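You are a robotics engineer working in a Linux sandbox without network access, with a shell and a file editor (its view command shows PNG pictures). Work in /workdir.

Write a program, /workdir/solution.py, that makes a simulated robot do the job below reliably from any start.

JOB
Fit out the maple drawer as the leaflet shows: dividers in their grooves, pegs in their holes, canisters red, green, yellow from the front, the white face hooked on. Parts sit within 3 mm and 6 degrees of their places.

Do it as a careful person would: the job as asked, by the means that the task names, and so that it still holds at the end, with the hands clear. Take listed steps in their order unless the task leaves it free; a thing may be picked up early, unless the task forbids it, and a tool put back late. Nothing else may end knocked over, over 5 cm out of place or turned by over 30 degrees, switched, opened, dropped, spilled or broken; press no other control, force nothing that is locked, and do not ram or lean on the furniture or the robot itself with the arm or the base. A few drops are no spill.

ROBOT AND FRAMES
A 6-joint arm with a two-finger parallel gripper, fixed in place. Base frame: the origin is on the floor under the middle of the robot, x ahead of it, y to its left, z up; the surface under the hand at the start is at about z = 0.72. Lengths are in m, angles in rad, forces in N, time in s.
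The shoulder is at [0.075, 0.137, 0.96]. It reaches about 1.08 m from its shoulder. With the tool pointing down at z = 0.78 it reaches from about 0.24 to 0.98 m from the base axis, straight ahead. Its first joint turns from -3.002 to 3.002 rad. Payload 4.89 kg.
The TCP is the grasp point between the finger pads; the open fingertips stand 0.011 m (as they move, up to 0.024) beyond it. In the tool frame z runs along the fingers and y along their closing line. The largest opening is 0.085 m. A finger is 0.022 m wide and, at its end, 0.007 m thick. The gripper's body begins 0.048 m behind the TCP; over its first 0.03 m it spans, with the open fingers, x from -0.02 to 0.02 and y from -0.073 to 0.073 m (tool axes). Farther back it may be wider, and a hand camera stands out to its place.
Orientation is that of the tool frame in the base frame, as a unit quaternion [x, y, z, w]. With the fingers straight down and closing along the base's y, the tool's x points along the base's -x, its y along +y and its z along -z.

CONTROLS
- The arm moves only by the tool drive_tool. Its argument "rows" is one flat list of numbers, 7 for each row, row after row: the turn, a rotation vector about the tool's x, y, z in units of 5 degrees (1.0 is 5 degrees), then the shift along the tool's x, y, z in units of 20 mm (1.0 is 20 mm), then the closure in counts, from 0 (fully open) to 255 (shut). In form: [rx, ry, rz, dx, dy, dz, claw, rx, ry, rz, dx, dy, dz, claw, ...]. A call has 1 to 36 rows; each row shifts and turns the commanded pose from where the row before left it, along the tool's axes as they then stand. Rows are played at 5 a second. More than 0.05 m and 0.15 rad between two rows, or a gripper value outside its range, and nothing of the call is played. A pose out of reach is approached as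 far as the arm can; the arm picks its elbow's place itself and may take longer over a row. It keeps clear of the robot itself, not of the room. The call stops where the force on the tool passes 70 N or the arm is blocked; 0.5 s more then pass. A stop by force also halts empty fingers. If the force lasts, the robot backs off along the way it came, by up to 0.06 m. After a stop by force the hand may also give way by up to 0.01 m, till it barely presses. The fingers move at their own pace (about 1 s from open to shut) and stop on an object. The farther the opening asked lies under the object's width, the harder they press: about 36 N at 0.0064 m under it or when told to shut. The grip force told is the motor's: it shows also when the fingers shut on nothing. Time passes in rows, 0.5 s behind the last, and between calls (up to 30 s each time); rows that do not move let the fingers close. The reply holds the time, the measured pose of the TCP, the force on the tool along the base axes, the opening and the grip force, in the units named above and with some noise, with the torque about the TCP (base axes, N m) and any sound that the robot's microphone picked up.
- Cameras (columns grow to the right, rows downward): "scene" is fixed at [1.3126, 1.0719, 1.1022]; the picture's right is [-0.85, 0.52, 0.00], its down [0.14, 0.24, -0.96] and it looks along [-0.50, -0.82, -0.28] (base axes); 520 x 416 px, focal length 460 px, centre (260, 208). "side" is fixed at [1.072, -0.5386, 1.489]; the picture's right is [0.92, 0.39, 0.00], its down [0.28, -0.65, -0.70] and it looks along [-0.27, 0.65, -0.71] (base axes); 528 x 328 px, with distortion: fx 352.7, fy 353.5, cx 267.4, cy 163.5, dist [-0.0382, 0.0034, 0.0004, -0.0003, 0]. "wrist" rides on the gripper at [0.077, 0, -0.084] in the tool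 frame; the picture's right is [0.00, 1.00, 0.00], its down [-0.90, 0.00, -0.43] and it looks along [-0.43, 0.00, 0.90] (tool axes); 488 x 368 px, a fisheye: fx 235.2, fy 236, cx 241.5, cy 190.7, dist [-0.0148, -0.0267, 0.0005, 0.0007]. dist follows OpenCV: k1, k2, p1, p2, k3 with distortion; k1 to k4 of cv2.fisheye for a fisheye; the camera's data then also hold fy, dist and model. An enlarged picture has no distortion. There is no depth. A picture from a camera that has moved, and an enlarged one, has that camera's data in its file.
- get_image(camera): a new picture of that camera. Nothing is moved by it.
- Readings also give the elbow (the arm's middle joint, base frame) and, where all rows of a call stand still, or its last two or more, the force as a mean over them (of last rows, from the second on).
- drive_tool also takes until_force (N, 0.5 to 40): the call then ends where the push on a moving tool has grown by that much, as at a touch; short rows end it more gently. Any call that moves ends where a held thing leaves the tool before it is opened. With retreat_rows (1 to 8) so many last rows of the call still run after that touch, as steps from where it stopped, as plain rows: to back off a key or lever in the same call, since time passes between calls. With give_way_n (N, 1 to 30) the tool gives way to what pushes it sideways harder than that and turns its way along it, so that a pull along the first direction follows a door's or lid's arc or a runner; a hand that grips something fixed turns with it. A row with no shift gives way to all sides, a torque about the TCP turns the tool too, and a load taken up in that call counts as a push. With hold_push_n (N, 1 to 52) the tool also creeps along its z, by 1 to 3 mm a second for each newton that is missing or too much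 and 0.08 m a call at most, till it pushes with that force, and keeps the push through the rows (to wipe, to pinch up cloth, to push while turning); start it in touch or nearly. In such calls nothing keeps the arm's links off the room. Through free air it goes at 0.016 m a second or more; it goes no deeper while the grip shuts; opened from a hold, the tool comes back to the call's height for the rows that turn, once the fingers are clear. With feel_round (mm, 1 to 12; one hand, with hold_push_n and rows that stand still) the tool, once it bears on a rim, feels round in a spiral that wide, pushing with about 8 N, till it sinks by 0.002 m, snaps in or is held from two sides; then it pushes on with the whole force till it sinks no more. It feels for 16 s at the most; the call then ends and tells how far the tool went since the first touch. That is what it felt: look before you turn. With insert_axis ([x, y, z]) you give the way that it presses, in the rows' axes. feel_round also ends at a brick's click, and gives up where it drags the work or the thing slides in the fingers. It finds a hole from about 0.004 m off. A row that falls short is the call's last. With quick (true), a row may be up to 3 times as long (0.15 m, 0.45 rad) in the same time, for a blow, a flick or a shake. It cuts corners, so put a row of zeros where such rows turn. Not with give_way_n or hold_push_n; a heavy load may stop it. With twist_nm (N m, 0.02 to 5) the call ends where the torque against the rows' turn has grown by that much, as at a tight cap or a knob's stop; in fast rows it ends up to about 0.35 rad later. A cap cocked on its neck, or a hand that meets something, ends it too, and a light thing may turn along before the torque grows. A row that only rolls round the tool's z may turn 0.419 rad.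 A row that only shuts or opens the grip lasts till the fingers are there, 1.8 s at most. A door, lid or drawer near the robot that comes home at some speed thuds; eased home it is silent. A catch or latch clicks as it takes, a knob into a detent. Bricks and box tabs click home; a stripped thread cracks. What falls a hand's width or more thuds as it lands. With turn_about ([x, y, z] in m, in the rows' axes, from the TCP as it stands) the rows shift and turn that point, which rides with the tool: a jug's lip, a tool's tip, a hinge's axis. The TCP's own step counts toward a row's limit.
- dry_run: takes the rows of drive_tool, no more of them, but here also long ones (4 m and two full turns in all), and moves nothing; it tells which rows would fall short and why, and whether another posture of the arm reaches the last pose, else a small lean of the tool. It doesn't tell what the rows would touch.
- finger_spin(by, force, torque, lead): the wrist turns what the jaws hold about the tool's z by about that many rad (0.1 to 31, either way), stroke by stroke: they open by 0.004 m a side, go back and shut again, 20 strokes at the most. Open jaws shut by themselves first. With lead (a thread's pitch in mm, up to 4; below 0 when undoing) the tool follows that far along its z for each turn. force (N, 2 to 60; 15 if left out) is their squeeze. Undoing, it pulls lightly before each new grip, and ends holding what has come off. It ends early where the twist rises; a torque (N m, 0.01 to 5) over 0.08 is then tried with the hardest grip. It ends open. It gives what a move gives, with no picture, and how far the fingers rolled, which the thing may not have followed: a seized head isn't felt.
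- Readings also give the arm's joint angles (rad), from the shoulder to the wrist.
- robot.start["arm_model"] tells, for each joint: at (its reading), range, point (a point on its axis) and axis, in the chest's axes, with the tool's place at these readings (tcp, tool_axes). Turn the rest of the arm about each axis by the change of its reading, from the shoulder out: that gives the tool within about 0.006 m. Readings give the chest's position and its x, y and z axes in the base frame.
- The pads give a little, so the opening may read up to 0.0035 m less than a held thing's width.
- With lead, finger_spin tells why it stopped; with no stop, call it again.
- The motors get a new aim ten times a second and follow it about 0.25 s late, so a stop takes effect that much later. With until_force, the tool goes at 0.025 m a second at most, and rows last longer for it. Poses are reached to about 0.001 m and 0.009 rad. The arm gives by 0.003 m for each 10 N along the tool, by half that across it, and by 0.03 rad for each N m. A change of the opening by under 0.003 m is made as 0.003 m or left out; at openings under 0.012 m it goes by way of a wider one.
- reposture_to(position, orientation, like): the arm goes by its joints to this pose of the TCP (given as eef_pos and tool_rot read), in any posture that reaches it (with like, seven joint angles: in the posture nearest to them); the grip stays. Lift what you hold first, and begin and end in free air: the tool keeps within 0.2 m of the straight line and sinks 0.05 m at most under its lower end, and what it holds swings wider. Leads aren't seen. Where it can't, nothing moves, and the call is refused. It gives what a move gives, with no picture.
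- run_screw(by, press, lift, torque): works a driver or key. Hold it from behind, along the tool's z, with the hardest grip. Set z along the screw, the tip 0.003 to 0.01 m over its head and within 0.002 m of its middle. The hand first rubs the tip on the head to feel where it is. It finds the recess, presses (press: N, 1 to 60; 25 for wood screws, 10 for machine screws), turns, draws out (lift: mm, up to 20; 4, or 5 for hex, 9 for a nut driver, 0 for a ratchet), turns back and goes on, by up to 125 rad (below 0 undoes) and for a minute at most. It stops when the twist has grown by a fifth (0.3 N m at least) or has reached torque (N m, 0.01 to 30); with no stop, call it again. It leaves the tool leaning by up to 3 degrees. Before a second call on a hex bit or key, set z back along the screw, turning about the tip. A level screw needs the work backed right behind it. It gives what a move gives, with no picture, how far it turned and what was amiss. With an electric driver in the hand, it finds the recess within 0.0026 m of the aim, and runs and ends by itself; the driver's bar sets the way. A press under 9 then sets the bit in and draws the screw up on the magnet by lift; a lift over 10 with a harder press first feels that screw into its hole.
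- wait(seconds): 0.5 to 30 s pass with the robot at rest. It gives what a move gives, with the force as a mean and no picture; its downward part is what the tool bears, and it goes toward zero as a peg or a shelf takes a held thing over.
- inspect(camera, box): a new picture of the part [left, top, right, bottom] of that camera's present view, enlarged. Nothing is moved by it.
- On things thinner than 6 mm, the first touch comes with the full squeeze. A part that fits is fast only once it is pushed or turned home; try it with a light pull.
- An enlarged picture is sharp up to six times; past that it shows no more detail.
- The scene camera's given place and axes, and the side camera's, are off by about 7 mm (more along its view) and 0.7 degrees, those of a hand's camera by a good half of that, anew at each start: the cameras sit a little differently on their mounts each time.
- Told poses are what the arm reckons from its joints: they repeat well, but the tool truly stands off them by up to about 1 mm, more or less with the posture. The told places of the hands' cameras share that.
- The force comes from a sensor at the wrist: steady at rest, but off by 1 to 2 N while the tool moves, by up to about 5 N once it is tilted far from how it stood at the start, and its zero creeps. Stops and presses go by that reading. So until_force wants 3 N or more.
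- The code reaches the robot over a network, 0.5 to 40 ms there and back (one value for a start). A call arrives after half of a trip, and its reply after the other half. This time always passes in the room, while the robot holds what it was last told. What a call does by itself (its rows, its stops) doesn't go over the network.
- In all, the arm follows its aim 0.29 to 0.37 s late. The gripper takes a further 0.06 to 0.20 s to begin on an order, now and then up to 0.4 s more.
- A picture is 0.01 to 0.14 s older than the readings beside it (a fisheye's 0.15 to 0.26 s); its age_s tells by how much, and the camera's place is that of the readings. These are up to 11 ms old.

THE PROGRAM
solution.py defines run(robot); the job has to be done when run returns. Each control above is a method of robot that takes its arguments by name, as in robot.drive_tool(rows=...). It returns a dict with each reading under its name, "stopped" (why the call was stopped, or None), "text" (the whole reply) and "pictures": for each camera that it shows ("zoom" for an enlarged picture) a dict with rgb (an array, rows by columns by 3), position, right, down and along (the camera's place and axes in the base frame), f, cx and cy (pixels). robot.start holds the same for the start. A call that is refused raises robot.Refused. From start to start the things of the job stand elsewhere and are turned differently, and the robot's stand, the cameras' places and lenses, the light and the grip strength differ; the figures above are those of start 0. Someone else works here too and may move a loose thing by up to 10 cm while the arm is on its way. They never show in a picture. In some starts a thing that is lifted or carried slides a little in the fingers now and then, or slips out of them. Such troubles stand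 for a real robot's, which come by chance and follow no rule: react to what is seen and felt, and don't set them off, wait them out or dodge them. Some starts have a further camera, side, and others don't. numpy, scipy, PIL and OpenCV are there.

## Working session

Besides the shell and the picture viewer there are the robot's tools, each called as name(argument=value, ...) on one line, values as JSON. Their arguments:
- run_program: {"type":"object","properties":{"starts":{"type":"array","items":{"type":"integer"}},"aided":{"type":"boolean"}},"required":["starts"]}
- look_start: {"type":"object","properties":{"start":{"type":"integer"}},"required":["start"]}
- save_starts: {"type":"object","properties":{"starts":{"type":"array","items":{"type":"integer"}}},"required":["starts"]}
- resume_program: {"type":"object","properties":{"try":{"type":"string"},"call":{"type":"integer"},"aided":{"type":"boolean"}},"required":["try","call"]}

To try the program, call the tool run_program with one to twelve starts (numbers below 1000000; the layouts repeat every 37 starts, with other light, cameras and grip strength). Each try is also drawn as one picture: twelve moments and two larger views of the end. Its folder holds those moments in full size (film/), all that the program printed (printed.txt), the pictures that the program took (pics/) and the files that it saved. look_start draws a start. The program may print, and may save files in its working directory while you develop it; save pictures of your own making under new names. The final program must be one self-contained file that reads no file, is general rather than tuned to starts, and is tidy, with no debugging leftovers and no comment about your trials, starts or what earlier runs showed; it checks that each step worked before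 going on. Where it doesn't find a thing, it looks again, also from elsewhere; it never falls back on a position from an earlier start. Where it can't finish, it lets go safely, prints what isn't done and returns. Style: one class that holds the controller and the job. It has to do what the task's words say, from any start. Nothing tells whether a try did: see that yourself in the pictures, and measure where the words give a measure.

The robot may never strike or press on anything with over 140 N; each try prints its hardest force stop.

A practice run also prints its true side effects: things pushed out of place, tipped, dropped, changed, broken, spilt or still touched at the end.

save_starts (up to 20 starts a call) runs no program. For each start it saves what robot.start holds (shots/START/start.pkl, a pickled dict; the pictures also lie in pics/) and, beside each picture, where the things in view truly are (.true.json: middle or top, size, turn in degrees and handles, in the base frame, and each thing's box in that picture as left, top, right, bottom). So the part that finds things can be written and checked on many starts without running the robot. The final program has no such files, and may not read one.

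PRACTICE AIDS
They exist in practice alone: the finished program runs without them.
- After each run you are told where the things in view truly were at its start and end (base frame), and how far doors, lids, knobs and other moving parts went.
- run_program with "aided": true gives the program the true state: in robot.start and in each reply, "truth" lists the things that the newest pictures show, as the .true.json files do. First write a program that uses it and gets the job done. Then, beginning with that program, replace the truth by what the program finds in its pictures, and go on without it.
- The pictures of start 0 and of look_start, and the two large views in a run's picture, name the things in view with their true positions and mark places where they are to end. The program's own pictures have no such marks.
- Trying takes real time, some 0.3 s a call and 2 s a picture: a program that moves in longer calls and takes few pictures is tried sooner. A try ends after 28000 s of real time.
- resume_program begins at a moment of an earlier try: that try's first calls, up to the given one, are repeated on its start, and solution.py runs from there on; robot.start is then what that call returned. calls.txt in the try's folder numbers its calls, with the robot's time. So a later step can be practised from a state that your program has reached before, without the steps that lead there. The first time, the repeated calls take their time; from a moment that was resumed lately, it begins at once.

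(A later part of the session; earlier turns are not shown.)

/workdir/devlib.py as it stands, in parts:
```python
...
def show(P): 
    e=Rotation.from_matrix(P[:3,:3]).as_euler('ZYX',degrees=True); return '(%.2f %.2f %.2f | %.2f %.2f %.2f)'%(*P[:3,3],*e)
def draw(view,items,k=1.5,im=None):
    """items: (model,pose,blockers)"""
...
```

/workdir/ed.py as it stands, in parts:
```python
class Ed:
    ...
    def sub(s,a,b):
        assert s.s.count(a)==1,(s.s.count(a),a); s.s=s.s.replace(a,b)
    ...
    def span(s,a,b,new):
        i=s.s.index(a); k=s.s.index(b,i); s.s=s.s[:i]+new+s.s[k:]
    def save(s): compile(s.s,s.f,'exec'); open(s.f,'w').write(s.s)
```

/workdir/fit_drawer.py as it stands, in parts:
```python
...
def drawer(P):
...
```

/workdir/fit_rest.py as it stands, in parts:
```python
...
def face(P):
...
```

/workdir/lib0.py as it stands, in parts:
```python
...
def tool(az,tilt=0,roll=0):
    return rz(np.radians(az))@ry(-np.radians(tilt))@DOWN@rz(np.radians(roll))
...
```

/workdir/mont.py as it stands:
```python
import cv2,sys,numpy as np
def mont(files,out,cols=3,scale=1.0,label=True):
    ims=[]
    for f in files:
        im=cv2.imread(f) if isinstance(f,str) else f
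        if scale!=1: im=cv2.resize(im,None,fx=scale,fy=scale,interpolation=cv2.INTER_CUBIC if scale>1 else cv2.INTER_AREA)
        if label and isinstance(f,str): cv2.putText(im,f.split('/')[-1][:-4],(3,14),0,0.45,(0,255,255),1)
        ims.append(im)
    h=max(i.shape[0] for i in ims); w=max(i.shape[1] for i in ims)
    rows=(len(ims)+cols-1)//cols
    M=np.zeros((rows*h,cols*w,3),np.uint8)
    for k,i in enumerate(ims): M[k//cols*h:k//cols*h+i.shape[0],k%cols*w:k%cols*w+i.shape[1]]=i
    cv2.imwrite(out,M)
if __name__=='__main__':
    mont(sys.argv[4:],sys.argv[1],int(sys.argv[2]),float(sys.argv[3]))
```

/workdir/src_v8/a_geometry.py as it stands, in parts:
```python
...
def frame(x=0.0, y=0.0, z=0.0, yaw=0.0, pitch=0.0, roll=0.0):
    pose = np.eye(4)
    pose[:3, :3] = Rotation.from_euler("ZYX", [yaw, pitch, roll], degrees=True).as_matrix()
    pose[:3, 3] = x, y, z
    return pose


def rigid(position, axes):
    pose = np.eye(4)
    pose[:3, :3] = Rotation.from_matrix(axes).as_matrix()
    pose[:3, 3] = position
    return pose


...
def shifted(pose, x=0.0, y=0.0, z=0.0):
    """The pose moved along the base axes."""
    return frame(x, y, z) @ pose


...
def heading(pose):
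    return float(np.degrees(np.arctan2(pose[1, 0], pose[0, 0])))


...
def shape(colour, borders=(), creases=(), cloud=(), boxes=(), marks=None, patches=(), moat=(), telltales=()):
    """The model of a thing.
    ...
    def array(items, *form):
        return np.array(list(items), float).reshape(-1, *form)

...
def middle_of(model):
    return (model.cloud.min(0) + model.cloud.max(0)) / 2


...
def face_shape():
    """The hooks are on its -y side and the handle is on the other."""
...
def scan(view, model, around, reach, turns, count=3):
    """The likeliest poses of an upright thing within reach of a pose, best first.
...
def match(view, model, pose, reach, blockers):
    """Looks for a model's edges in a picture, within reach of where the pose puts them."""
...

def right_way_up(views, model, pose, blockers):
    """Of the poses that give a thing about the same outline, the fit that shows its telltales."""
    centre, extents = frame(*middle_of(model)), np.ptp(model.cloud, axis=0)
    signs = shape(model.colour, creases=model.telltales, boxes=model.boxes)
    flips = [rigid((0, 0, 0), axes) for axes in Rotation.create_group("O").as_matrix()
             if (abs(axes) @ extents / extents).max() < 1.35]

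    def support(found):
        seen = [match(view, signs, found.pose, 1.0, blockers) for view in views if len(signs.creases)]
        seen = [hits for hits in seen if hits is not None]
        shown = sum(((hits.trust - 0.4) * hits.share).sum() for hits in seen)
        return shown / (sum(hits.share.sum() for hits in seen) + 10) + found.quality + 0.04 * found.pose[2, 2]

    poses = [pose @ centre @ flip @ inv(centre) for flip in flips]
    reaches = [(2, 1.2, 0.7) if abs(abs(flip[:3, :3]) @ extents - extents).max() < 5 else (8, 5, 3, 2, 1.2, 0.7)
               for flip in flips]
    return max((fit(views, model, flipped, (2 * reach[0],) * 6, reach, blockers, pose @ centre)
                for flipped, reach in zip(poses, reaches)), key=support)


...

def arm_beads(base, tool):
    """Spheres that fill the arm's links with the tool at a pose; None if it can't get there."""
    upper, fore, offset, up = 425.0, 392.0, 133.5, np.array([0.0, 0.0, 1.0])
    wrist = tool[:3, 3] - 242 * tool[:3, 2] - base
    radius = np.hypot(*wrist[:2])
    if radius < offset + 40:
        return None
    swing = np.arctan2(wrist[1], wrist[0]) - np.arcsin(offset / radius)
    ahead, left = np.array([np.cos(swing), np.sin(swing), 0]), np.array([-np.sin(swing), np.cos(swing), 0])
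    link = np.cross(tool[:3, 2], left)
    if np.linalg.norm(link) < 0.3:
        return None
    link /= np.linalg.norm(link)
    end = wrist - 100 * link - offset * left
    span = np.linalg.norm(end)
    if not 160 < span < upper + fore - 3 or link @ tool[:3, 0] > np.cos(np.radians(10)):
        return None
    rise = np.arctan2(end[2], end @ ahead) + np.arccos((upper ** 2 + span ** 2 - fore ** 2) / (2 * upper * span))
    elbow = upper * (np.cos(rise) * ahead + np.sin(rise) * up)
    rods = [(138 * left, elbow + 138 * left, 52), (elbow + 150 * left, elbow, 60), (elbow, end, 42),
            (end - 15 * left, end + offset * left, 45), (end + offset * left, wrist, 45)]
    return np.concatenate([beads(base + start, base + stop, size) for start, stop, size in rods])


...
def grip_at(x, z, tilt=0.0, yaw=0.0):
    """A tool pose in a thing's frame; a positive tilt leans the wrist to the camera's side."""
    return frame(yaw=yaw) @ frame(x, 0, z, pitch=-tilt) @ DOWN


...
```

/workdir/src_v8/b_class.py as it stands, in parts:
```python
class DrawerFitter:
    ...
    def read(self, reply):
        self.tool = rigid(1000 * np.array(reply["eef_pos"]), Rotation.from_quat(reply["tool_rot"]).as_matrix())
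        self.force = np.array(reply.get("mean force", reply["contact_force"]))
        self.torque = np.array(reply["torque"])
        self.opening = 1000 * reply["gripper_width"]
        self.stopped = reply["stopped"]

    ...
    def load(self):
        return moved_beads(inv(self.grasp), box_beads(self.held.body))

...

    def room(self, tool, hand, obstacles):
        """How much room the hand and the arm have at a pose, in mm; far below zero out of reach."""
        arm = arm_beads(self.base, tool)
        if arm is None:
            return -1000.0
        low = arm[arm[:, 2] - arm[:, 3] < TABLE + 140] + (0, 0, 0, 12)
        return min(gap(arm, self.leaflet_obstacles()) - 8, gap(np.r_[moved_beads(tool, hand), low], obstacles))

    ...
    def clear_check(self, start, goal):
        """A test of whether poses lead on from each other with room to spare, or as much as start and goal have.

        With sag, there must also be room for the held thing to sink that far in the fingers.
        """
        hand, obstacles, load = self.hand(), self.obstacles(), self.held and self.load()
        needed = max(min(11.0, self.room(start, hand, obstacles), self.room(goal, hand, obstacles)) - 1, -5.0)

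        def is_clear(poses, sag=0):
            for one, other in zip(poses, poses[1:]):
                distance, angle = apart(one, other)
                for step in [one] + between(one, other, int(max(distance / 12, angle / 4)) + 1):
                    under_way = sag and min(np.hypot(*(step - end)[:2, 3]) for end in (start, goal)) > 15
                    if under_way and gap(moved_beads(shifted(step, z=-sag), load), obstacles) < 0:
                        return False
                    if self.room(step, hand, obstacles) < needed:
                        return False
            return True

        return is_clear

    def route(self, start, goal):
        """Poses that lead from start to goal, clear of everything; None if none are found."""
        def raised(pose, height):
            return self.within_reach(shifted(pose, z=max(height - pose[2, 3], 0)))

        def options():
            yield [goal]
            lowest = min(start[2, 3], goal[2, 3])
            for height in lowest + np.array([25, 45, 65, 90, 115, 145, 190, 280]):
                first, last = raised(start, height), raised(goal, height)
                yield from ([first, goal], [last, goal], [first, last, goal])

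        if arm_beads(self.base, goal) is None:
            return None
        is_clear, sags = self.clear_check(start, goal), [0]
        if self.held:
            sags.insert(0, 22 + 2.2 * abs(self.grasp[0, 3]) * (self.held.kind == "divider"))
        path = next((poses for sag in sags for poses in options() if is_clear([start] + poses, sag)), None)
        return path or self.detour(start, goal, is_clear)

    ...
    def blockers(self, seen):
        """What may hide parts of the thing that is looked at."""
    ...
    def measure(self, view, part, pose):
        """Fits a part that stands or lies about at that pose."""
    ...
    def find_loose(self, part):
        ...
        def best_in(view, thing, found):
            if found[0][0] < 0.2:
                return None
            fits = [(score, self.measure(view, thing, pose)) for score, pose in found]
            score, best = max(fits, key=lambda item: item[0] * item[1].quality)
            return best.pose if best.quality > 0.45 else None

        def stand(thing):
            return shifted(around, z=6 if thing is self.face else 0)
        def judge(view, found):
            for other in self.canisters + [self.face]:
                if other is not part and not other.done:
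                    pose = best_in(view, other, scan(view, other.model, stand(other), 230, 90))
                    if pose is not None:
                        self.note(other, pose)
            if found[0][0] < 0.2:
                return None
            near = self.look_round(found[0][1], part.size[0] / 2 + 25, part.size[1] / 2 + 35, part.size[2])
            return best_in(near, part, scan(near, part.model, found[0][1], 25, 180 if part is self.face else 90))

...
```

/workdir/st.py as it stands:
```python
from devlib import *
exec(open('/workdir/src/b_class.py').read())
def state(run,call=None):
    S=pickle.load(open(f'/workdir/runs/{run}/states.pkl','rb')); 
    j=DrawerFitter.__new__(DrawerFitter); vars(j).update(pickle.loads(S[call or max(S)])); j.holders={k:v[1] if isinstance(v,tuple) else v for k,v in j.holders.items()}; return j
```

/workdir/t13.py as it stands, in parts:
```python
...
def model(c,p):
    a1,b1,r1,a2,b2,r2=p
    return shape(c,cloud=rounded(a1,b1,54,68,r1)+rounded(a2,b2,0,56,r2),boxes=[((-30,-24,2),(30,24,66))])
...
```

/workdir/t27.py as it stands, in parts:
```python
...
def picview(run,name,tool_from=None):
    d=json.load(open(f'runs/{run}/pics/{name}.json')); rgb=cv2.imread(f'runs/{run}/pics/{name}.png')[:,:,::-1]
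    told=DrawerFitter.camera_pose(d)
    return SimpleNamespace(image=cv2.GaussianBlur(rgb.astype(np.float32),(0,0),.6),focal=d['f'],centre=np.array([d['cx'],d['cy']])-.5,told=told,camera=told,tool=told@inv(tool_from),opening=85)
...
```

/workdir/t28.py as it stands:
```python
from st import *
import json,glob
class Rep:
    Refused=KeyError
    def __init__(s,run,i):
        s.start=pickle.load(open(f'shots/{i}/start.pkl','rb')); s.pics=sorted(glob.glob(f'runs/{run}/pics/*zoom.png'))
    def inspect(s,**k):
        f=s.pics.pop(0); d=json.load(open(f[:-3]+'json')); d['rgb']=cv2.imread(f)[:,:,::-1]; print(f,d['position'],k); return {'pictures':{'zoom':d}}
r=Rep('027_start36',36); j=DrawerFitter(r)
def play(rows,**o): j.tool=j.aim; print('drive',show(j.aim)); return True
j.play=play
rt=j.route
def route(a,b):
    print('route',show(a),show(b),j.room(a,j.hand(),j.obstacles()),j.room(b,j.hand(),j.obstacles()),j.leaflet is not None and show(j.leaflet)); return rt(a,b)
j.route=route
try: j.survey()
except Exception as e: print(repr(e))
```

```bash
cd /workdir && cat mock.py | head -150; cat runs/027_start36/printed.txt; cat runs/027_start32/printed.txt
```

```text
"""kinematic mock of the robot: runs the real planning code with known poses"""
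from devlib import *
import lay, copy, warnings, phys, traceback
warnings.simplefilter('ignore')
exec(open('/workdir/src/b_class.py').read())
DR=pickle.load(open('/workdir/drawers.pkl','rb'))
class R: pass
class Drop(Exception): pass
class Mock(DrawerFitter):
    near=False
    def say(self,*a): self.notes.append(' '.join(map(str,a)))
    def true_obstacles(self,but):
        found=[(p.body,self.truth[p.name]) for p in self.parts if p is not but and p is not self.held and p.kind!='peg']
        found+=[(((-7,-7,0),(7,7,66)),self.truth[p.name]) for p in self.pegs if p is not but and p is not self.held]
        return found+self.fixtures()+self.leaflet_obstacles()+[(self.TABLE_BOX,frame(z=TABLE))]
    def play(self,rows,**o):
        for row in rows:
            to=self.tool@rigid(20*np.array(row[3:6]),Rotation.from_rotvec(5*np.array(row[:3]),degrees=True).as_matrix())
            want=85.3-.335*row[6]
            if self.held and self.watch is not None and not o and apart(self.tool,to)[0]>.01: self.watch.append((self.tool,to,self.grasp))
            if self.checking and apart(self.tool,to)[0]>.01:
                hand=np.r_[hand_beads(self.opening),self.load()] if self.held else hand_beads(self.opening)
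                for t in between(self.tool,to,3):
                    g=self.room(t,hand,self.true_obstacles(self.target if self.near else None))
                    if g<self.worst[0]-.01 and not o and not (self.held and self.step=='take'): self.worst=(g,self.step)
            self.tool=to
            if not self.held: self.opening=max(min(want,85),0)
        self.tool=self.aim
        return True
    def set_fingers(self,opening):
        self.aim_fingers(opening); self.opening=opening
        if opening==0 and self.choice is not None: self.opening=self.width_of(self.target,self.choice.grasp)
    def take(self,part,choice):
        self.choice,self.target,self.step,self.near=choice,part,'take',False
        self.say(('take' if choice.rest is None else 'hold')+('' if part is self.main else '*'),'c%.0f s%.0f o%.0f'%(choice.cost,slant(choice.pose@choice.grip),choice.opening)); super().take(part,choice); self.choice=None
    def fit_part(self,part): self.main=part; return super().fit_part(part)
    def make_room(self,part):
        n=len(self.notes)
        try: return super().make_room(part)
        except RuntimeError: self.setbacks+=9; raise
    def check_place(self,part):
        if self.is_hidden(part): self.say("hidden",part.name)
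        self.near=True; return 0
    def set_down(self,part,rest):
        self.step='set'; super().set_down(part,rest); self.truth[part.name]=P=phys.settle(part,part.trail[-1],self.true_obstacles(part)) if part.pose is None else part.pose
        self.say('set',np.round(carried(inv(self.drawer)@P,(0,0,part.size[2]/2))),'up%.1f'%P[2,2])
    def locate(self,part):
        self.step='look'; self.near=False; P=self.truth[part.name]; part.pose=P; part.slot=None
        if part.kind=='peg': part.pose=P@frame(yaw=np.degrees(np.arctan2(P[2,1],P[2,0])))
        part.done=self.is_in_place(part); self.aim_fingers(85)
        if self.checking: self.views_round(carried(P,middle_of(part.model)),170+.4*max(part.size),lambda:0)
    def move_leaflet(self,goal):
        if self.leaflet_grip(self.leaflet_path(goal)) is None: raise RuntimeError('leaflet')
        self.say('leaflet',np.round((goal-self.leaflet)[:2,3])); self.leaflet=goal; self.aim=self.tool=self.within_reach(self.leaflet@frame(220,0,520,pitch=20)@DOWN)
    def level(self,part):
        self.travel(self.drawer@part.ledge@self.grasp@frame(z=-25)); return True
    def sight(self,part): pass
    def pressed(self,free): return False
    def pass_stages(self,*a): self.watch=None; return True
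    def put_in(self,part):
        self.step='put'; r=super().put_in(part); self.truth[part.name]=part.pose; return True
    def is_seated(self,*a): return True
    def drag(self,part,tool,shift):
        self.step='drag'; self.aim_fingers(0); self.travel(shifted(tool,z=25)); self.lose(part); self.aim=self.tool=shifted(tool,*shift,25)
        P=self.truth[part.name]
        for k in range(3): P=phys.settle(part,shifted(P,*shift/3,.5),self.true_obstacles(part))
        self.truth[part.name]=P; part.trail.append(P); self.say('drag',np.round(shift))
def setup(i):
    r=R(); r.start=pickle.load(open(f'/workdir/shots/{i}/start.pkl','rb')); j=Mock(r); L=lay.layout(i); j.robot=None; j.fisheye=None
    j.drawer=DR[i]
    if 'leaflet' in L: c,y,_=L['leaflet'][0]; j.leaflet=frame(c[0],c[1],TABLE,y-90)
    else:
        best=[]
        for cam in ('side','scene'):
            if cam in r.start['pictures']:
                v=mkview(r.start['pictures'][cam]); v.tool=frame(z=5000); best.append(scan(v,j.leaflet_model,j.drawer@frame(-325,0),120,12,count=1)[0])
        j.leaflet=max(best,key=lambda b:b[0])[1]
    j.leaflet_home=j.leaflet; j.ground=[carried(j.leaflet,(-60,0,0)),*carried(j.drawer,corners(j.DRAWER_BOXES[1]))]
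    for p in j.canisters: c,y,_=L[p.name][0]; j.note(p,frame(c[0],c[1],TABLE,y-90))
    c,y,_=L['white drawer face'][0]; j.note(j.face,frame(c[0],c[1],TABLE+6,y+180))
    P=np.mean([c for c,_,_ in L.get('walnut cup peg',[])],0); j.holders['peg']=frame(P[0],P[1],TABLE,L['walnut cup peg'][0][1]-90)
    Rk=np.mean([c for n in L if 'divider' in n and 'rack' not in n for c,_,_ in L[n]],0); j.holders['divider']=frame(Rk[0],Rk[1],TABLE,L['long plain divider'][0][1]-90)
    j.ground+= [q for k in ('peg','divider') for q in carried(j.holders[k],corners(j.HOLDER_BOXES[k][0]))]
    for p in j.dividers+j.pegs: p.pose=j.holders[p.kind]@p.slot
    j.truth={p.name:p.pose for p in j.parts}; j.aim=j.tool=j.drawer@frame(0,-200,300)@DOWN
    j.notes=[]; j.watch=None; j.checking=False; j.worst=(99,''); j.choice=j.target=None; j.step=''
    return j
def layouts():
    import os
    if not os.path.exists('/workdir/layouts.pkl'): pickle.dump([{k:v for k,v in vars(setup(i)).items() if k in ('drawer','leaflet','ground','holders','truth','base','mount')} for i in range(37)],open('/workdir/layouts.pkl','wb'))
    return pickle.load(open('/workdir/layouts.pkl','rb'))
START=pickle.load(open('/workdir/shots/0/start.pkl','rb'))
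def fresh(i,k=0):
    """layout i with the first k parts done"""
    r=R(); r.start=START; j=Mock(r); j.robot=j.fisheye=None; vars(j).update(copy.deepcopy(layouts()[i])); j.leaflet_home=j.leaflet
    for n,p in enumerate(j.parts):
        if n<k: p.done=True; j.truth[p.name]=j.drawer@p.place
        p.pose=j.truth[p.name]
    j.aim=j.tool=j.drawer@frame(-20,0,260)@DOWN; j.notes=[]; j.watch=None; j.checking=False; j.worst=(99,''); j.choice=j.target=None; j.step=''
    return j
def quiet(j,f,*a):
    import io,contextlib; s=io.StringIO()
    with contextlib.redirect_stdout(s): r=f(*a)
    for l in dict.fromkeys(s.getvalue().split('\n')[:-1]): j.say('!',l.split(': ')[-1])
    return r
if __name__=='__main__':
    for i in [int(a) for a in sys.argv[1:]] or range(37):
        t=time.process_time(); j=fresh(i); j.checking=True
        ok=all(quiet(j,j.fit_part,p) for p in j.parts); print(i,ok,'worst %.0f %s'%j.worst,[n for n in j.notes if not n.startswith('take')],'%.0fs'%(time.process_time()-t),flush=True)
there is no clear way for the arm
Not done: long notched divider, first plain divider, second plain divider, back short divider, front short divider, peg 1, peg 2, peg 3, peg 4, peg 5, peg 6, red canister, green canister, yellow canister, white face
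yellow canister: there is no clear way for the arm
yellow canister: there is no clear way for the arm
yellow canister: there is no clear way for the arm
yellow canister: there is no place to leave the yellow canister
yellow canister: there is no place to leave the yellow canister
yellow canister: there is no place to leave the yellow canister
yellow canister: there is no place to leave the yellow canister
there is no place to leave the yellow canister
Not done: yellow canister, white face
```

```bash
cd /workdir && export OMP_NUM_THREADS=1 OPENBLAS_NUM_THREADS=1 && cat > t30.py <<'E'
from st import *
j=state('028_start32',260)
def diag(base,tool):
    upper, fore, offset, up = 425.0, 392.0, 133.5, np.array([0.0, 0.0, 1.0])
    wrist = tool[:3, 3] - 242 * tool[:3, 2] - base
    radius = np.hypot(*wrist[:2])
    swing = np.arctan2(wrist[1], wrist[0]) - np.arcsin(offset / radius)
    ahead, left = np.array([np.cos(swing), np.sin(swing), 0]), np.array([-np.sin(swing), np.cos(swing), 0])
    link = np.cross(tool[:3, 2], left); n=np.linalg.norm(link); link/=n
    end = wrist - 100 * link - offset * left
    return dict(radius=radius,n=n,span=np.linalg.norm(end),roll=np.degrees(np.arccos(link@tool[:3,0])))
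P=frame(862.08,627.17,720.26,-140.03)
for yaw in (0,180):
  for t in (30,-30):
    T=P@frame(yaw=yaw)@grip_at(-12*np.sin(np.radians(t)),74.5,t)
    print(yaw,t,show(T),[diag(j.base,shifted(T,z=z)) for z in (0,16,20)])
print(j.base)
print(j.robot if hasattr(j,'robot') else '')
S=pickle.load(open('shots/32/start.pkl','rb')); print(S['arm_model'])
E
python3 t30.py; python3 t28.py 2>&1 | tail -12
```

```text
0 30 (866.68 631.02 794.76 | 39.97 30.00 180.00) [{'radius': np.float64(1145.0284152073746), 'n': np.float64(0.9973140247849093), 'span': np.float64(1054.584103618644), 'roll': np.float64(7.30808755936641)}, {'radius': np.float64(1145.0284152073746), 'n': np.float64(0.9973140247849093), 'span': np.float64(1056.1309836981325), 'roll': np.float64(7.30808755936641)}, {'radius': np.float64(1145.0284152073746), 'n': np.float64(0.9973140247849093), 'span': np.float64(1056.5552093987783), 'roll': np.float64(7.30808755936641)}]
0 -30 (857.48 623.32 794.76 | 39.97 -30.00 180.00) [{'radius': np.float64(891.1768550448828), 'n': np.float64(0.9955722597670325), 'span': np.float64(794.148189450013), 'roll': np.float64(9.412182218404467)}, {'radius': np.float64(891.1768550448828), 'n': np.float64(0.9955722597670325), 'span': np.float64(794.210871036709), 'roll': np.float64(9.412182218404467)}, {'radius': np.float64(891.1768550448828), 'n': np.float64(0.9955722597670325), 'span': np.float64(794.2769025279703), 'roll': np.float64(9.412182218404467)}]
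180 30 (857.48 623.32 794.76 | -140.03 30.00 -180.00) [{'radius': np.float64(891.1768550448828), 'n': np.float64(0.9955722597670323), 'span': np.float64(794.1481894500131), 'roll': np.float64(170.58781778159562)}, {'radius': np.float64(891.1768550448828), 'n': np.float64(0.9955722597670323), 'span': np.float64(794.2108710367091), 'roll': np.float64(170.58781778159562)}, {'radius': np.float64(891.1768550448828), 'n': np.float64(0.9955722597670323), 'span': np.float64(794.2769025279703), 'roll': np.float64(170.58781778159562)}]
180 -30 (866.68 631.02 794.76 | -140.03 -30.00 -180.00) [{'radius': np.float64(1145.0284152073746), 'n': np.float64(0.9973140247849093), 'span': np.float64(1054.5841036186437), 'roll': np.float64(172.69191244063364)}, {'radius': np.float64(1145.0284152073746), 'n': np.float64(0.9973140247849093), 'span': np.float64(1056.1309836981322), 'roll': np.float64(172.69191244063364)}, {'radius': np.float64(1145.0284152073746), 'n': np.float64(0.9973140247849093), 'span': np.float64(1056.5552093987783), 'roll': np.float64(172.69191244063364)}]
[ 60.1   0.  959.9]

{'at': [0.22986, 0.07679, 0.0, 1.92335, 1.99997, 1.57045, 0.22986], 'range': [[-2.96706, 2.96706], [-1.65806, 1.95477], [0.0, 0.0], [0.03491, 2.86234], [-1.15192, 4.76475], [-2.96706, 2.96706], [-3.05433, 3.05433]], 'point': [[0.06, 0.0, 0.0], [0.0286, 0.1344, 0.0], [0.0286, 0.1344, 0.0], [0.0902, 0.0142, 0.4237], [0.4372, 0.0954, 0.2606], [0.4083, 0.2191, 0.2606], [0.5056, 0.2419, 0.1606]], 'axis': [[0.0, 0.0, 1.0], [-0.2278, 0.9737, 0.0], [0.0, 0.0, 0.0], [-0.2278, 0.9737, 0.0], [0.2278, -0.9737, 0.0], [-0.9737, -0.2278, 0.0001], [-0.0002, 0.0004, -1.0]], 'slides': [False, False, False, False, False, False, False], 'tcp': [0.5056, 0.2419, 0.0185], 'tool_axes': [[-1.0, 0.0, 0.0002], [0.0, 1.0, 0.0004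], [-0.0002, 0.0004, -1.0]]}
runs/027_start36/pics/003_zoom.png [0.5833, 0.15, 1.3581] {'camera': 'wrist', 'box': [126, 93, 357, 279]}
runs/027_start36/pics/004_zoom.png [0.5832, 0.1501, 1.3581] {'camera': 'wrist', 'box': [200, 169, 342, 268]}
runs/027_start36/pics/006_zoom.png [0.5832, 0.1501, 1.3581] {'camera': 'wrist', 'box': [105, 49, 428, 160]}
route (640.00 150.00 1260.00 | -180.00 -12.00 -180.00) (818.26 267.70 954.64 | -100.26 -6.00 -180.00) 249.01085124044442 151.18918411498058 (469.27 222.45 720.19 | 1.12 0.00 0.00)
drive (818.26 267.70 954.64 | -100.26 -6.00 -180.00)
runs/027_start36/pics/008_zoom.png [0.8062, 0.2008, 1.0464] {'camera': 'wrist', 'box': [126, 0, 325, 271]}
route (818.26 267.70 954.64 | -100.26 -6.00 -180.00) (860.91 226.83 927.79 | 179.74 -14.00 -180.00) 151.1891841149807 50.86644467590145 (469.27 222.45 720.19 | 1.12 0.00 0.00)
drive (860.91 226.83 927.79 | 179.74 -14.00 180.00)
runs/027_start36/pics/011_zoom.png [0.808, 0.227, 1.0277] {'camera': 'wrist', 'box': [100, 56, 388, 249]}
route (860.91 226.83 927.79 | 179.74 -14.00 180.00) (817.56 192.18 954.64 | 99.74 -6.00 180.00) 50.8664446759002 151.29180061429716 (469.27 222.45 720.19 | 1.12 0.00 0.00)
drive (817.56 192.18 954.64 | 99.74 -6.00 180.00)
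IndexError('pop from empty list')
```

```bash
cd /workdir && cat t27.py; cat devlib.py; ls runs/027_start62/pics | head -30; cat runs/027_start62/printed.txt; sed -n 1,40p runs/027_start62/calls.txt | cut -c1-150
```

```text
from st import *
import json
def picview(run,name,tool_from=None):
    d=json.load(open(f'runs/{run}/pics/{name}.json')); rgb=cv2.imread(f'runs/{run}/pics/{name}.png')[:,:,::-1]
    told=DrawerFitter.camera_pose(d)
    return SimpleNamespace(image=cv2.GaussianBlur(rgb.astype(np.float32),(0,0),.6),focal=d['f'],centre=np.array([d['cx'],d['cy']])-.5,told=told,camera=told,tool=told@inv(tool_from),opening=85)
if __name__=='__main__':
    j=state('028_start36',18); v=picview('027_start36','006_zoom',j.mount)
    print(j.leaflet[:3,3]); j.leaflet=j.drawer@frame(-330,-10); print(j.find_leaflet(v), j.leaflet[:3,3],heading(j.leaflet))
    for p in j.parts: p.pose=None
    j.holders={}; j.claw=0; j.opening=85
    mid=carried(j.drawer,(0,0,RIM)); P=[j.within_reach(j.viewpoint(mid,d,y,t)) for d,y,t in ((250, 80, -6), (230, 0, -14), (250, -80, -6))]
    for p in P: a=arm_beads(j.base,p); print(p[:3,3], j.room(p,j.hand(),j.obstacles()), a is not None and gap(a,j.leaflet_obstacles()))
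    print(j.route(P[1],P[2]) is not None)
    mont([cv2.imread(f'runs/027_start36/pics/{n}_zoom.png')[:,:,::-1].copy() for n in ('003','006','008','011')],'view/a.png',4)
import pickle,json,time,sys,cv2,numpy as np
exec(open('/workdir/src/a_geometry.py').read())
from mont import mont
np.set_printoptions(precision=2,suppress=True,linewidth=160)
MOUNT=rigid((77,0,-84),np.array([[0,1,0],[-.902,0,-.431],[-.431,0,.902]]).T)
def mkview(p,lens=np.eye(4),opening=85,mount=MOUNT):
    told=rigid(np.array(p['position'])*1000,np.column_stack([p['right'],p['down'],p['along']]))
    return SimpleNamespace(image=cv2.GaussianBlur(p['rgb'].astype(np.float32),(0,0),.6),focal=p['f'],centre=np.array([p['cx'],p['cy']])-.5,camera=told@lens,tool=told@inv(mount),opening=opening)
def show(P): 
    e=Rotation.from_matrix(P[:3,:3]).as_euler('ZYX',degrees=True); return '(%.2f %.2f %.2f | %.2f %.2f %.2f)'%(*P[:3,3],*e)
def draw(view,items,k=1.5,im=None):
    """items: (model,pose,blockers)"""
    if im is None: im=cv2.resize(np.clip(view.image,0,255).astype(np.uint8)[:,:,::-1].copy(),None,fx=k,fy=k,interpolation=cv2.INTER_CUBIC)
    for model,pose,bl in items:
        h=match(view,model,pose,.5,bl) if len(model.cloud)+len(model.borders) else None
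        if h is None:
            for a,b in pixels(view,carried(inv(view.camera)@pose,model.marks)): cv2.line(im,tuple(int(z) for z in (a+.5)*k),tuple(int(z) for z in (b+.5)*k),(0,255,255),1,cv2.LINE_AA)
            continue
        for a,b,c,s in zip(h.places,h.offsets,h.trust,h.scale): cv2.circle(im,tuple(int(round(z*8)) for z in (a+.5)*k-.5),9,(255,0,0) if c<.3 else (0,220,0) if abs(b)<max(1,.3*s) else (0,0,255),-1,cv2.LINE_AA,3)
    return im
000_scene.json
000_scene.png
000_side.json
000_side.png
000_wrist.json
000_wrist.png
003_zoom.json
003_zoom.png
004_zoom.json
004_zoom.png
006_zoom.json
006_zoom.png
008_zoom.json
008_zoom.png
011_zoom.json
011_zoom.png
013_zoom.json
013_zoom.png
016_zoom.json
016_zoom.png
017_zoom.json
017_zoom.png
020_zoom.json
020_zoom.png
022_zoom.json
022_zoom.png
024_zoom.json
024_zoom.png
032_zoom.json
032_zoom.png
white face: the white face did not go in
white face: the white face did not go in
white face: the fingers did not shut on the white face
The drawer is fitted out.
1 1.7 s drive_tool
2 5.0 s drive_tool
3 5.0 s inspect
4 6.5 s inspect
5 6.5 s inspect
6 10.4 s drive_tool
7 10.4 s inspect
8 13.7 s drive_tool
9 13.7 s inspect
10 17.0 s drive_tool
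11 17.0 s inspect
12 22.4 s drive_tool
13 22.4 s inspect
14 23.6 s inspect
15 28.6 s drive_tool
16 28.6 s inspect
17 30.9 s drive_tool
18 31.0 s inspect
19 33.3 s drive_tool
20 33.3 s inspect
21 34.6 s drive_tool
22 36.6 s drive_tool
23 38.1 s drive_tool
24 39.5 s drive_tool
25 42.0 s drive_tool
26 42.1 s inspect
27 43.0 s drive_tool
28 46.4 s drive_tool
29 47.7 s drive_tool
30 49.6 s drive_tool
31 49.6 s inspect
32 49.7 s inspect
33 51.2 s drive_tool
34 52.8 s drive_tool
35 56.7 s drive_tool
36 58.2 s drive_tool
37 59.9 s drive_tool
38 59.9 s inspect
39 62.2 s drive_tool
40 62.2 s inspect
```

```bash
cd /workdir && export OMP_NUM_THREADS=1 OPENBLAS_NUM_THREADS=1 && cat > t31.py <<'E'
from t27 import *
j=state('028_start62'); face=j.face
print(show(j.drawer), [show(p) for p in face.trail], face.pose is not None and show(face.pose))
for p in j.parts: p.done=False
v=picview('027_start62','016_zoom',j.mount); v.camera=v.told@j.lens
n=picview('027_start62','017_zoom',j.mount); n.camera=n.told@j.lens
around=shifted(j.drawer@frame(-40,330),z=6)
f=scan(v,face.model,around,230,90); print([(round(s,2),show(p)) for s,p in f])
g=scan(n,face.model,f[0][1],25,180)
ims=[]
signs=shape('white',creases=face.model.telltales,boxes=face.model.boxes)
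for s,p in g:
    r=j.measure(n,face,p); h=match(n,signs,r.pose,1.0,[])
    print('%.2f q%.2f'%(s,r.quality),show(r.pose), h is not None and ((h.trust-.4)*h.share).sum()/(h.share.sum()+10))
    ims.append(draw(n,[(face.model,r.pose,[])],1))
mont(ims[:2]+[v.image[:,:,::-1].astype(np.uint8)],'view/a.png',3)
E
python3 t31.py
```

```text
(766.72 130.66 719.45 | 0.17 0.00 0.03) [] (735.47 385.81 725.87 | 0.10 0.00 0.00)
[(0.75, '(737.01 386.79 725.60 | 0.17 0.00 0.00)'), (0.59, '(757.01 386.79 725.60 | 0.17 0.00 0.00)'), (0.5, '(778.26 386.79 725.60 | -0.24 0.00 0.00)')]
0.75 q0.76 (735.58 385.78 725.91 | 0.10 -0.01 0.04) 0.3620052979091362
0.73 q0.79 (735.48 385.76 725.87 | -179.91 0.01 -0.03) -0.12057526507224339
0.60 q0.75 (735.58 385.76 725.93 | 0.09 -0.01 0.03) 0.3612404827681898
```

View /workdir/view/a.png

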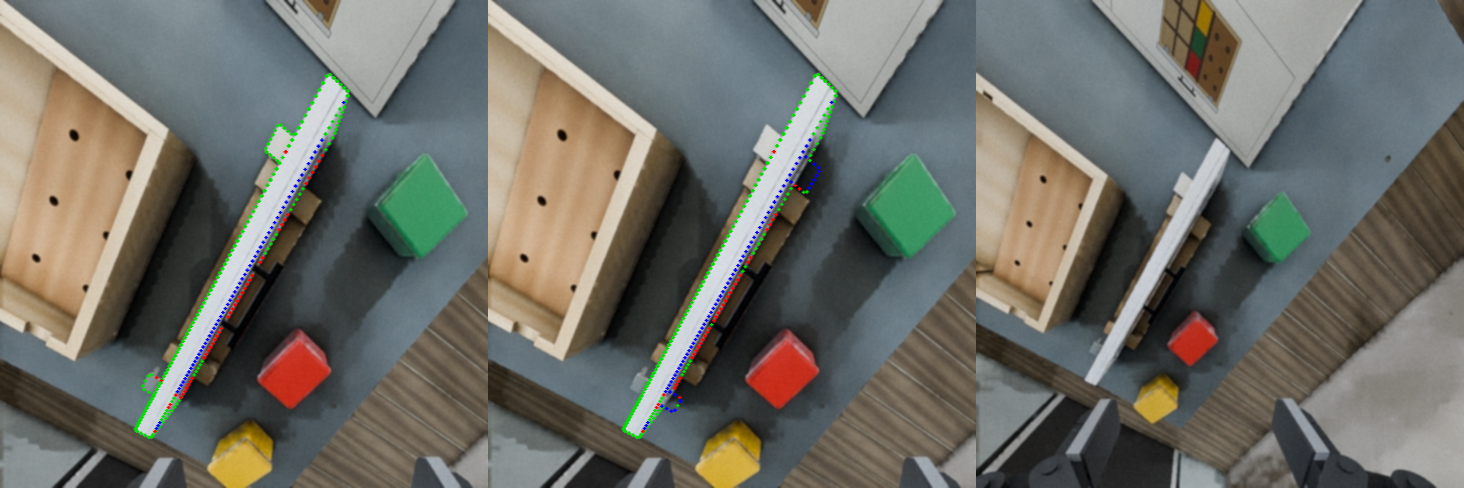

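```bash
cd /workdir && export OMP_NUM_THREADS=1 OPENBLAS_NUM_THREADS=1 && cat > e1.py <<'E'
from ed import Ed
a=Ed('src/a_geometry.py')
a.span('def right_way_up(','    poses = [pose @ centre @ flip','''def telltales_shown(views, model, pose, blockers):
    """Above zero if the pictures show a thing's telltales where this pose puts them, below if they don't."""
    signs = shape(model.colour, creases=model.telltales, boxes=model.boxes)
    seen = [match(view, signs, pose, 1.0, blockers) for view in views if len(signs.creases)]
    seen = [hits for hits in seen if hits is not None]
    return sum(((hits.trust - 0.4) * hits.share).sum() for hits in seen) / (sum(hits.share.sum() for hits in seen) + 10)


def right_way_up(views, model, pose, blockers):
    """Of the poses that give a thing about the same outline, the fit that shows its telltales."""
    centre, extents = frame(*middle_of(model)), np.ptp(model.cloud, axis=0)
    flips = [rigid((0, 0, 0), axes) for axes in Rotation.create_group("O").as_matrix()
             if (abs(axes) @ extents / extents).max() < 1.35]

    def support(found):
        return telltales_shown(views, model, found.pose, blockers) + found.quality + 0.04 * found.pose[2, 2]

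''')
a.sub('''def arm_beads(base, tool):
    """Spheres that fill the arm's links with the tool at a pose; None if it can't get there."""''','''def arm_beads(base, tool, slack=0):
    """Spheres that fill the arm's links with the tool at a pose; None if it can't get there.

    slack is taken off the margins that are kept from full stretch (mm) and from the roll's stop (degrees).
    """''')
a.sub('''    if not 160 < span < upper + fore - 3 or link @ tool[:3, 0] > np.cos(np.radians(10)):
        return None
    rise = np.arctan2(end[2], end @ ahead) + np.arccos((upper ** 2 + span ** 2 - fore ** 2) / (2 * upper * span))
''','''    if not 160 < span < upper + fore - 3 + slack or link @ tool[:3, 0] > np.cos(np.radians(10 - slack)):
        return None
    bend = np.arccos(min((upper ** 2 + span ** 2 - fore ** 2) / (2 * upper * span), 1.0))
    rise = np.arctan2(end[2], end @ ahead) + bend
''')
a.save()
b=Ed('src/b_class.py')
b.sub('''    def room(self, tool, hand, obstacles):''','''    def room(self, tool, hand, obstacles, slack=0):''')
b.sub('''        arm = arm_beads(self.base, tool)
        if arm is None:
            return -1000.0''','''        arm = arm_beads(self.base, tool, slack)
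        if arm is None:
            return -1000.0''')
b.sub('''        needed = max(min(11.0, self.room(start, hand, obstacles), self.room(goal, hand, obstacles)) - 1, -5.0)
''','''        slack = 1 + sum(arm_beads(self.base, start, less) is None for less in range(6))
        room = partial(self.room, hand=hand, obstacles=obstacles, slack=slack)
        needed = max(min(11.0, room(start), room(goal)) - 1, -5.0)
        at_first = min(needed, room(start) - 1)
''')
b.sub('''                    if self.room(step, hand, obstacles) < needed:
''','''                    if room(step) < (at_first if np.linalg.norm((step - start)[:3, 3]) < 25 else needed):
''')
b.sub('''            for height in lowest + np.array([25, 45, 65, 90, 115, 145, 190, 280]):''','''            for height in lowest + np.array([25, 45, 60, 70, 80, 90, 100, 115, 145, 190, 280]):''')
b.sub('''        if arm_beads(self.base, goal) is None:
            return None
        is_clear''','''        if arm_beads(self.base, goal, slack=1) is None:
            return None
        is_clear''')
b.sub('''            return best.pose if best.quality > 0.45 else None

        def stand''','''            if best.quality < 0.45:
                return None
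            return max((best.pose, best.pose @ frame(yaw=180)),
                       key=lambda pose: telltales_shown([view], thing.model, pose, self.blockers(thing)))

        def stand''')
b.sub("found[0][1], 25, 180 if part is self.face else 90))","found[0][1], 25, 90))")
b.save()
E
python3 e1.py && cat > t32.py <<'E'
from st import *
import glob
for f in sorted(glob.glob('runs/02[5-8]_*/log.pkl')):
    LOG,PICS=pickle.load(open(f,'rb')); seen=set(); out=[]
    M=face_shape()
    for e in LOG:
        if e['kind']=='fit' and e['model']['colour']=='white' and len(e['model']['cloud']) and len(e['k'].get('reaches',()))==4 and e['spread'][0]==5 and e['quality']>.45:
            v=e['views'][0]
            if v['n'] in seen: continue
            seen.add(v['n']); V=SimpleNamespace(**v); V.image=cv2.GaussianBlur(cv2.imdecode(PICS[v['n']],1).astype(np.float32),(0,0),.6)
            P=e['out']; P=P if abs(heading(P))<90 else P@frame(yaw=180)
            out.append('%d: %.2f/%.2f'%(v['n'],telltales_shown([V],M,P,e['k']['blockers']),telltales_shown([V],M,P@frame(yaw=180),e['k']['blockers'])))
    print(f,out)
E
python3 t32.py
```

```text
runs/025_start43/log.pkl ['14: 0.30/-0.03', '291: 0.33/-0.11']
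runs/025_start44/log.pkl ['14: 0.30/-0.15', '370: 0.29/-0.09']
runs/025_start45/log.pkl ['14: 0.35/-0.15', '295: 0.30/-0.10']
runs/025_start46/log.pkl ['14: 0.27/-0.11', '262: 0.19/0.01', '320: 0.34/-0.09']
runs/025_start47/log.pkl ['14: 0.30/-0.20', '288: 0.29/-0.13']
runs/025_start48/log.pkl ['14: 0.35/0.02', '307: 0.34/-0.14']
runs/025_start49/log.pkl ['14: 0.35/0.03', '274: 0.30/-0.02']
runs/025_start50/log.pkl ['14: 0.35/-0.10', '308: 0.31/-0.18']
runs/025_start51/log.pkl ['14: 0.33/-0.11', '363: 0.26/-0.12']
runs/025_start52/log.pkl ['14: 0.41/-0.12', '312: 0.28/-0.07']
runs/025_start53/log.pkl ['14: 0.36/0.07', '303: 0.32/-0.01']
runs/025_start54/log.pkl ['14: 0.34/-0.10', '277: 0.27/-0.12']
runs/026_start43/log.pkl ['14: 0.28/-0.08', '413: 0.25/0.02', '586: 0.25/-0.03']
runs/026_start45/log.pkl ['14: 0.36/-0.16']
runs/026_start47/log.pkl ['14: 0.32/-0.18']
runs/026_start49/log.pkl ['14: 0.36/0.04']
runs/026_start52/log.pkl ['14: 0.42/-0.11', '590: 0.33/-0.09']
runs/026_start54/log.pkl ['14: 0.34/-0.13']
runs/028_start32/log.pkl ['14: 0.36/-0.09']
runs/028_start36/log.pkl ['14: 0.25/-0.20', '301: 0.32/-0.06']
runs/028_start57/log.pkl ['14: 0.32/-0.08', '286: 0.33/-0.18']
runs/028_start62/log.pkl ['14: 0.34/-0.15', '376: 0.30/-0.05']
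```

```bash
cd /workdir && cat > t33.py <<'E'
import re,glob,numpy as np
rows=[]
for f in sorted(glob.glob('runs/02[0-8]_*/dev.txt')):
    L=open(f).read().split('\n')
    for i,l in enumerate(L):
        if l.startswith('> sight') and ('plain divider' in l or 'long notched' in l):
            C=[]
            for m in L[i+1:i+16]:
                if m.startswith('> ') and not m.startswith('> wiggle'): break
                g=re.match(r'  #(\d+) t\S+ (\d+)r(.*?) \[(.*?)\] F (\[.*?\]) T (\[.*?\])',m)
                if g: C.append((int(g[1]),g[3],np.array(g[4].split(),float),np.array(eval(g[5])),np.array(eval(g[6]))))
            if len(C)<3: continue
            k=next((k for k,c in enumerate(C) if 'until' in c[1]),None)
            if k is None: continue
            jam=C[k][2][2]>790
            rows.append((jam,k,f[5:16],l[8:14],C[0][0],C[1][3]-C[0][3],C[1][4]-C[0][4],C[k][2][2],C[k][3],C[k][4]))
np.set_printoptions(precision=2,suppress=True,linewidth=200)
for r in rows:
    if r[0] or r[1]>2: print(*r)
ok=[r for r in rows if not r[0] and r[1]==2]
print(len(rows),len(ok),sum(r[0] for r in rows)); F=np.array([r[5] for r in ok]); T=np.array([r[6] for r in ok]); print(F.mean(0),F.std(0),np.sort(F[:,2])[-15:],T.mean(0),T.std(0))
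E
python3 t33.py
```

```text
False 4 020_start16 second 73 [ 1.36 -0.24  2.42] [0.04 0.17 0.03] 767.7 [-2.45 -0.52  4.95] [0.04 0.03 0.01]
False 4 021_start26 first  53 [ 1.02 -0.5   3.39] [0.12 0.27 0.01] 767.5 [-0.85 -0.52  4.71] [-0.04  0.25  0.07]
True 2 023_start17 second 99 [-1.47 -0.16  0.97] [ 0.04 -0.09  0.  ] 822.9 [-2.7  1.5  2.1] [ 0.05 -0.07 -0.03]
True 2 024_start40 second 73 [0.51 0.35 1.45] [-0.03  0.06  0.03] 821.5 [-0.4 -0.4 -0.6] [-0.05 -0.13 -0.05]
True 2 024_start64 first  53 [-1.12 -0.16  1.  ] [-0.03 -0.1   0.04] 821.5 [-0.1 -0.1  1.7] [ 0.   -0.01 -0.01]
True 2 024_start70 second 73 [-0.5  -0.04  0.66] [0.01 0.   0.02] 822.6 [-3.2  0.6  0.3] [ 0.01 -0.33 -0.02]
True 2 024_start72 second 86 [-1.48 -0.45  1.23] [ 0.04 -0.1  -0.01] 823.2 [-0.4  1.3 -0.2] [-0.2  -0.2  -0.03]
True 2 024_start72 second 98 [-1.04  0.24  1.72] [-0.01 -0.08  0.03] 821.1 [-0.9  1.2  0.6] [-0.2  -0.15 -0.04]
True 2 025_start48 long n 33 [-0.69 -0.3   0.33] [-0.03  0.02  0.03] 821.9 [-2.1  0.3  2.2] [-0.04 -0.25  0.01]
True 2 025_start51 long n 33 [-1.56  0.56  0.99] [-0.01 -0.08  0.05] 821.2 [ 0.4  0.3 -0.3] [-0.03 -0.06 -0.01]
True 2 025_start51 first  78 [-1.65  0.09  1.91] [ 0.07 -0.17  0.  ] 822.5 [-3.2  0.8  2.4] [ 0.07 -0.09  0.01]
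True 2 026_start47 first  53 [-1.22 -0.02  0.95] [-0.09 -0.18 -0.05] 827.6 [-0.6  0.4  0.5] [-0.08 -0.16  0.  ]
True 2 028_start62 first  53 [-0.92 -0.63  1.65] [ 0.01 -0.03 -0.02] 822.2 [0.3 0.3 1. ] [-0.04 -0.07 -0.01]
True 2 028_start62 first  65 [-0.81  1.12  0.12] [-0.15 -0.03  0.02] 822.1 [-0.9 -0.5  1.1] [ 0.09 -0.06  0.01]
True 2 028_start62 second 97 [-0.11  0.72  0.68] [-0.13  0.03 -0.02] 821.6 [-0.1 -0.3  0.6] [ 0.06 -0.34 -0.01]
True 2 028_start62 second 109 [-1.46 -0.34  1.9 ] [ 0.04 -0.07  0.  ] 819.2 [ 0.7 -0.2  1.1] [0.07 0.05 0.02]
True 2 028_start62 second 121 [-0.49 -0.21  0.36] [-0.01  0.   -0.02] 818.3 [ 0.  -0.1 -1.4] [ 0.04 -0.08  0.  ]
True 2 028_start62 second 133 [3.36 0.88 0.76] [-0.07 -0.04 -0.03] 807.2 [0.5 0.  1.2] [ 0.04 -0.06  0.01]
False 4 028_start62 second 160 [-1.86  0.51  2.54] [-0.08 -0.11 -0.03] 768.3 [-1.41 -0.4   5.85] [ 0.04 -0.3   0.  ]
207 188 16
[-0.12 -0.03  0.23] [0.41 0.37 0.43] [0.8  0.82 0.84 0.84 0.91 1.07 1.22 1.33 1.36 1.56 1.6  1.64 1.71 1.9  2.  ] [0.   0.01 0.01] [0.06 0.06 0.03]
```

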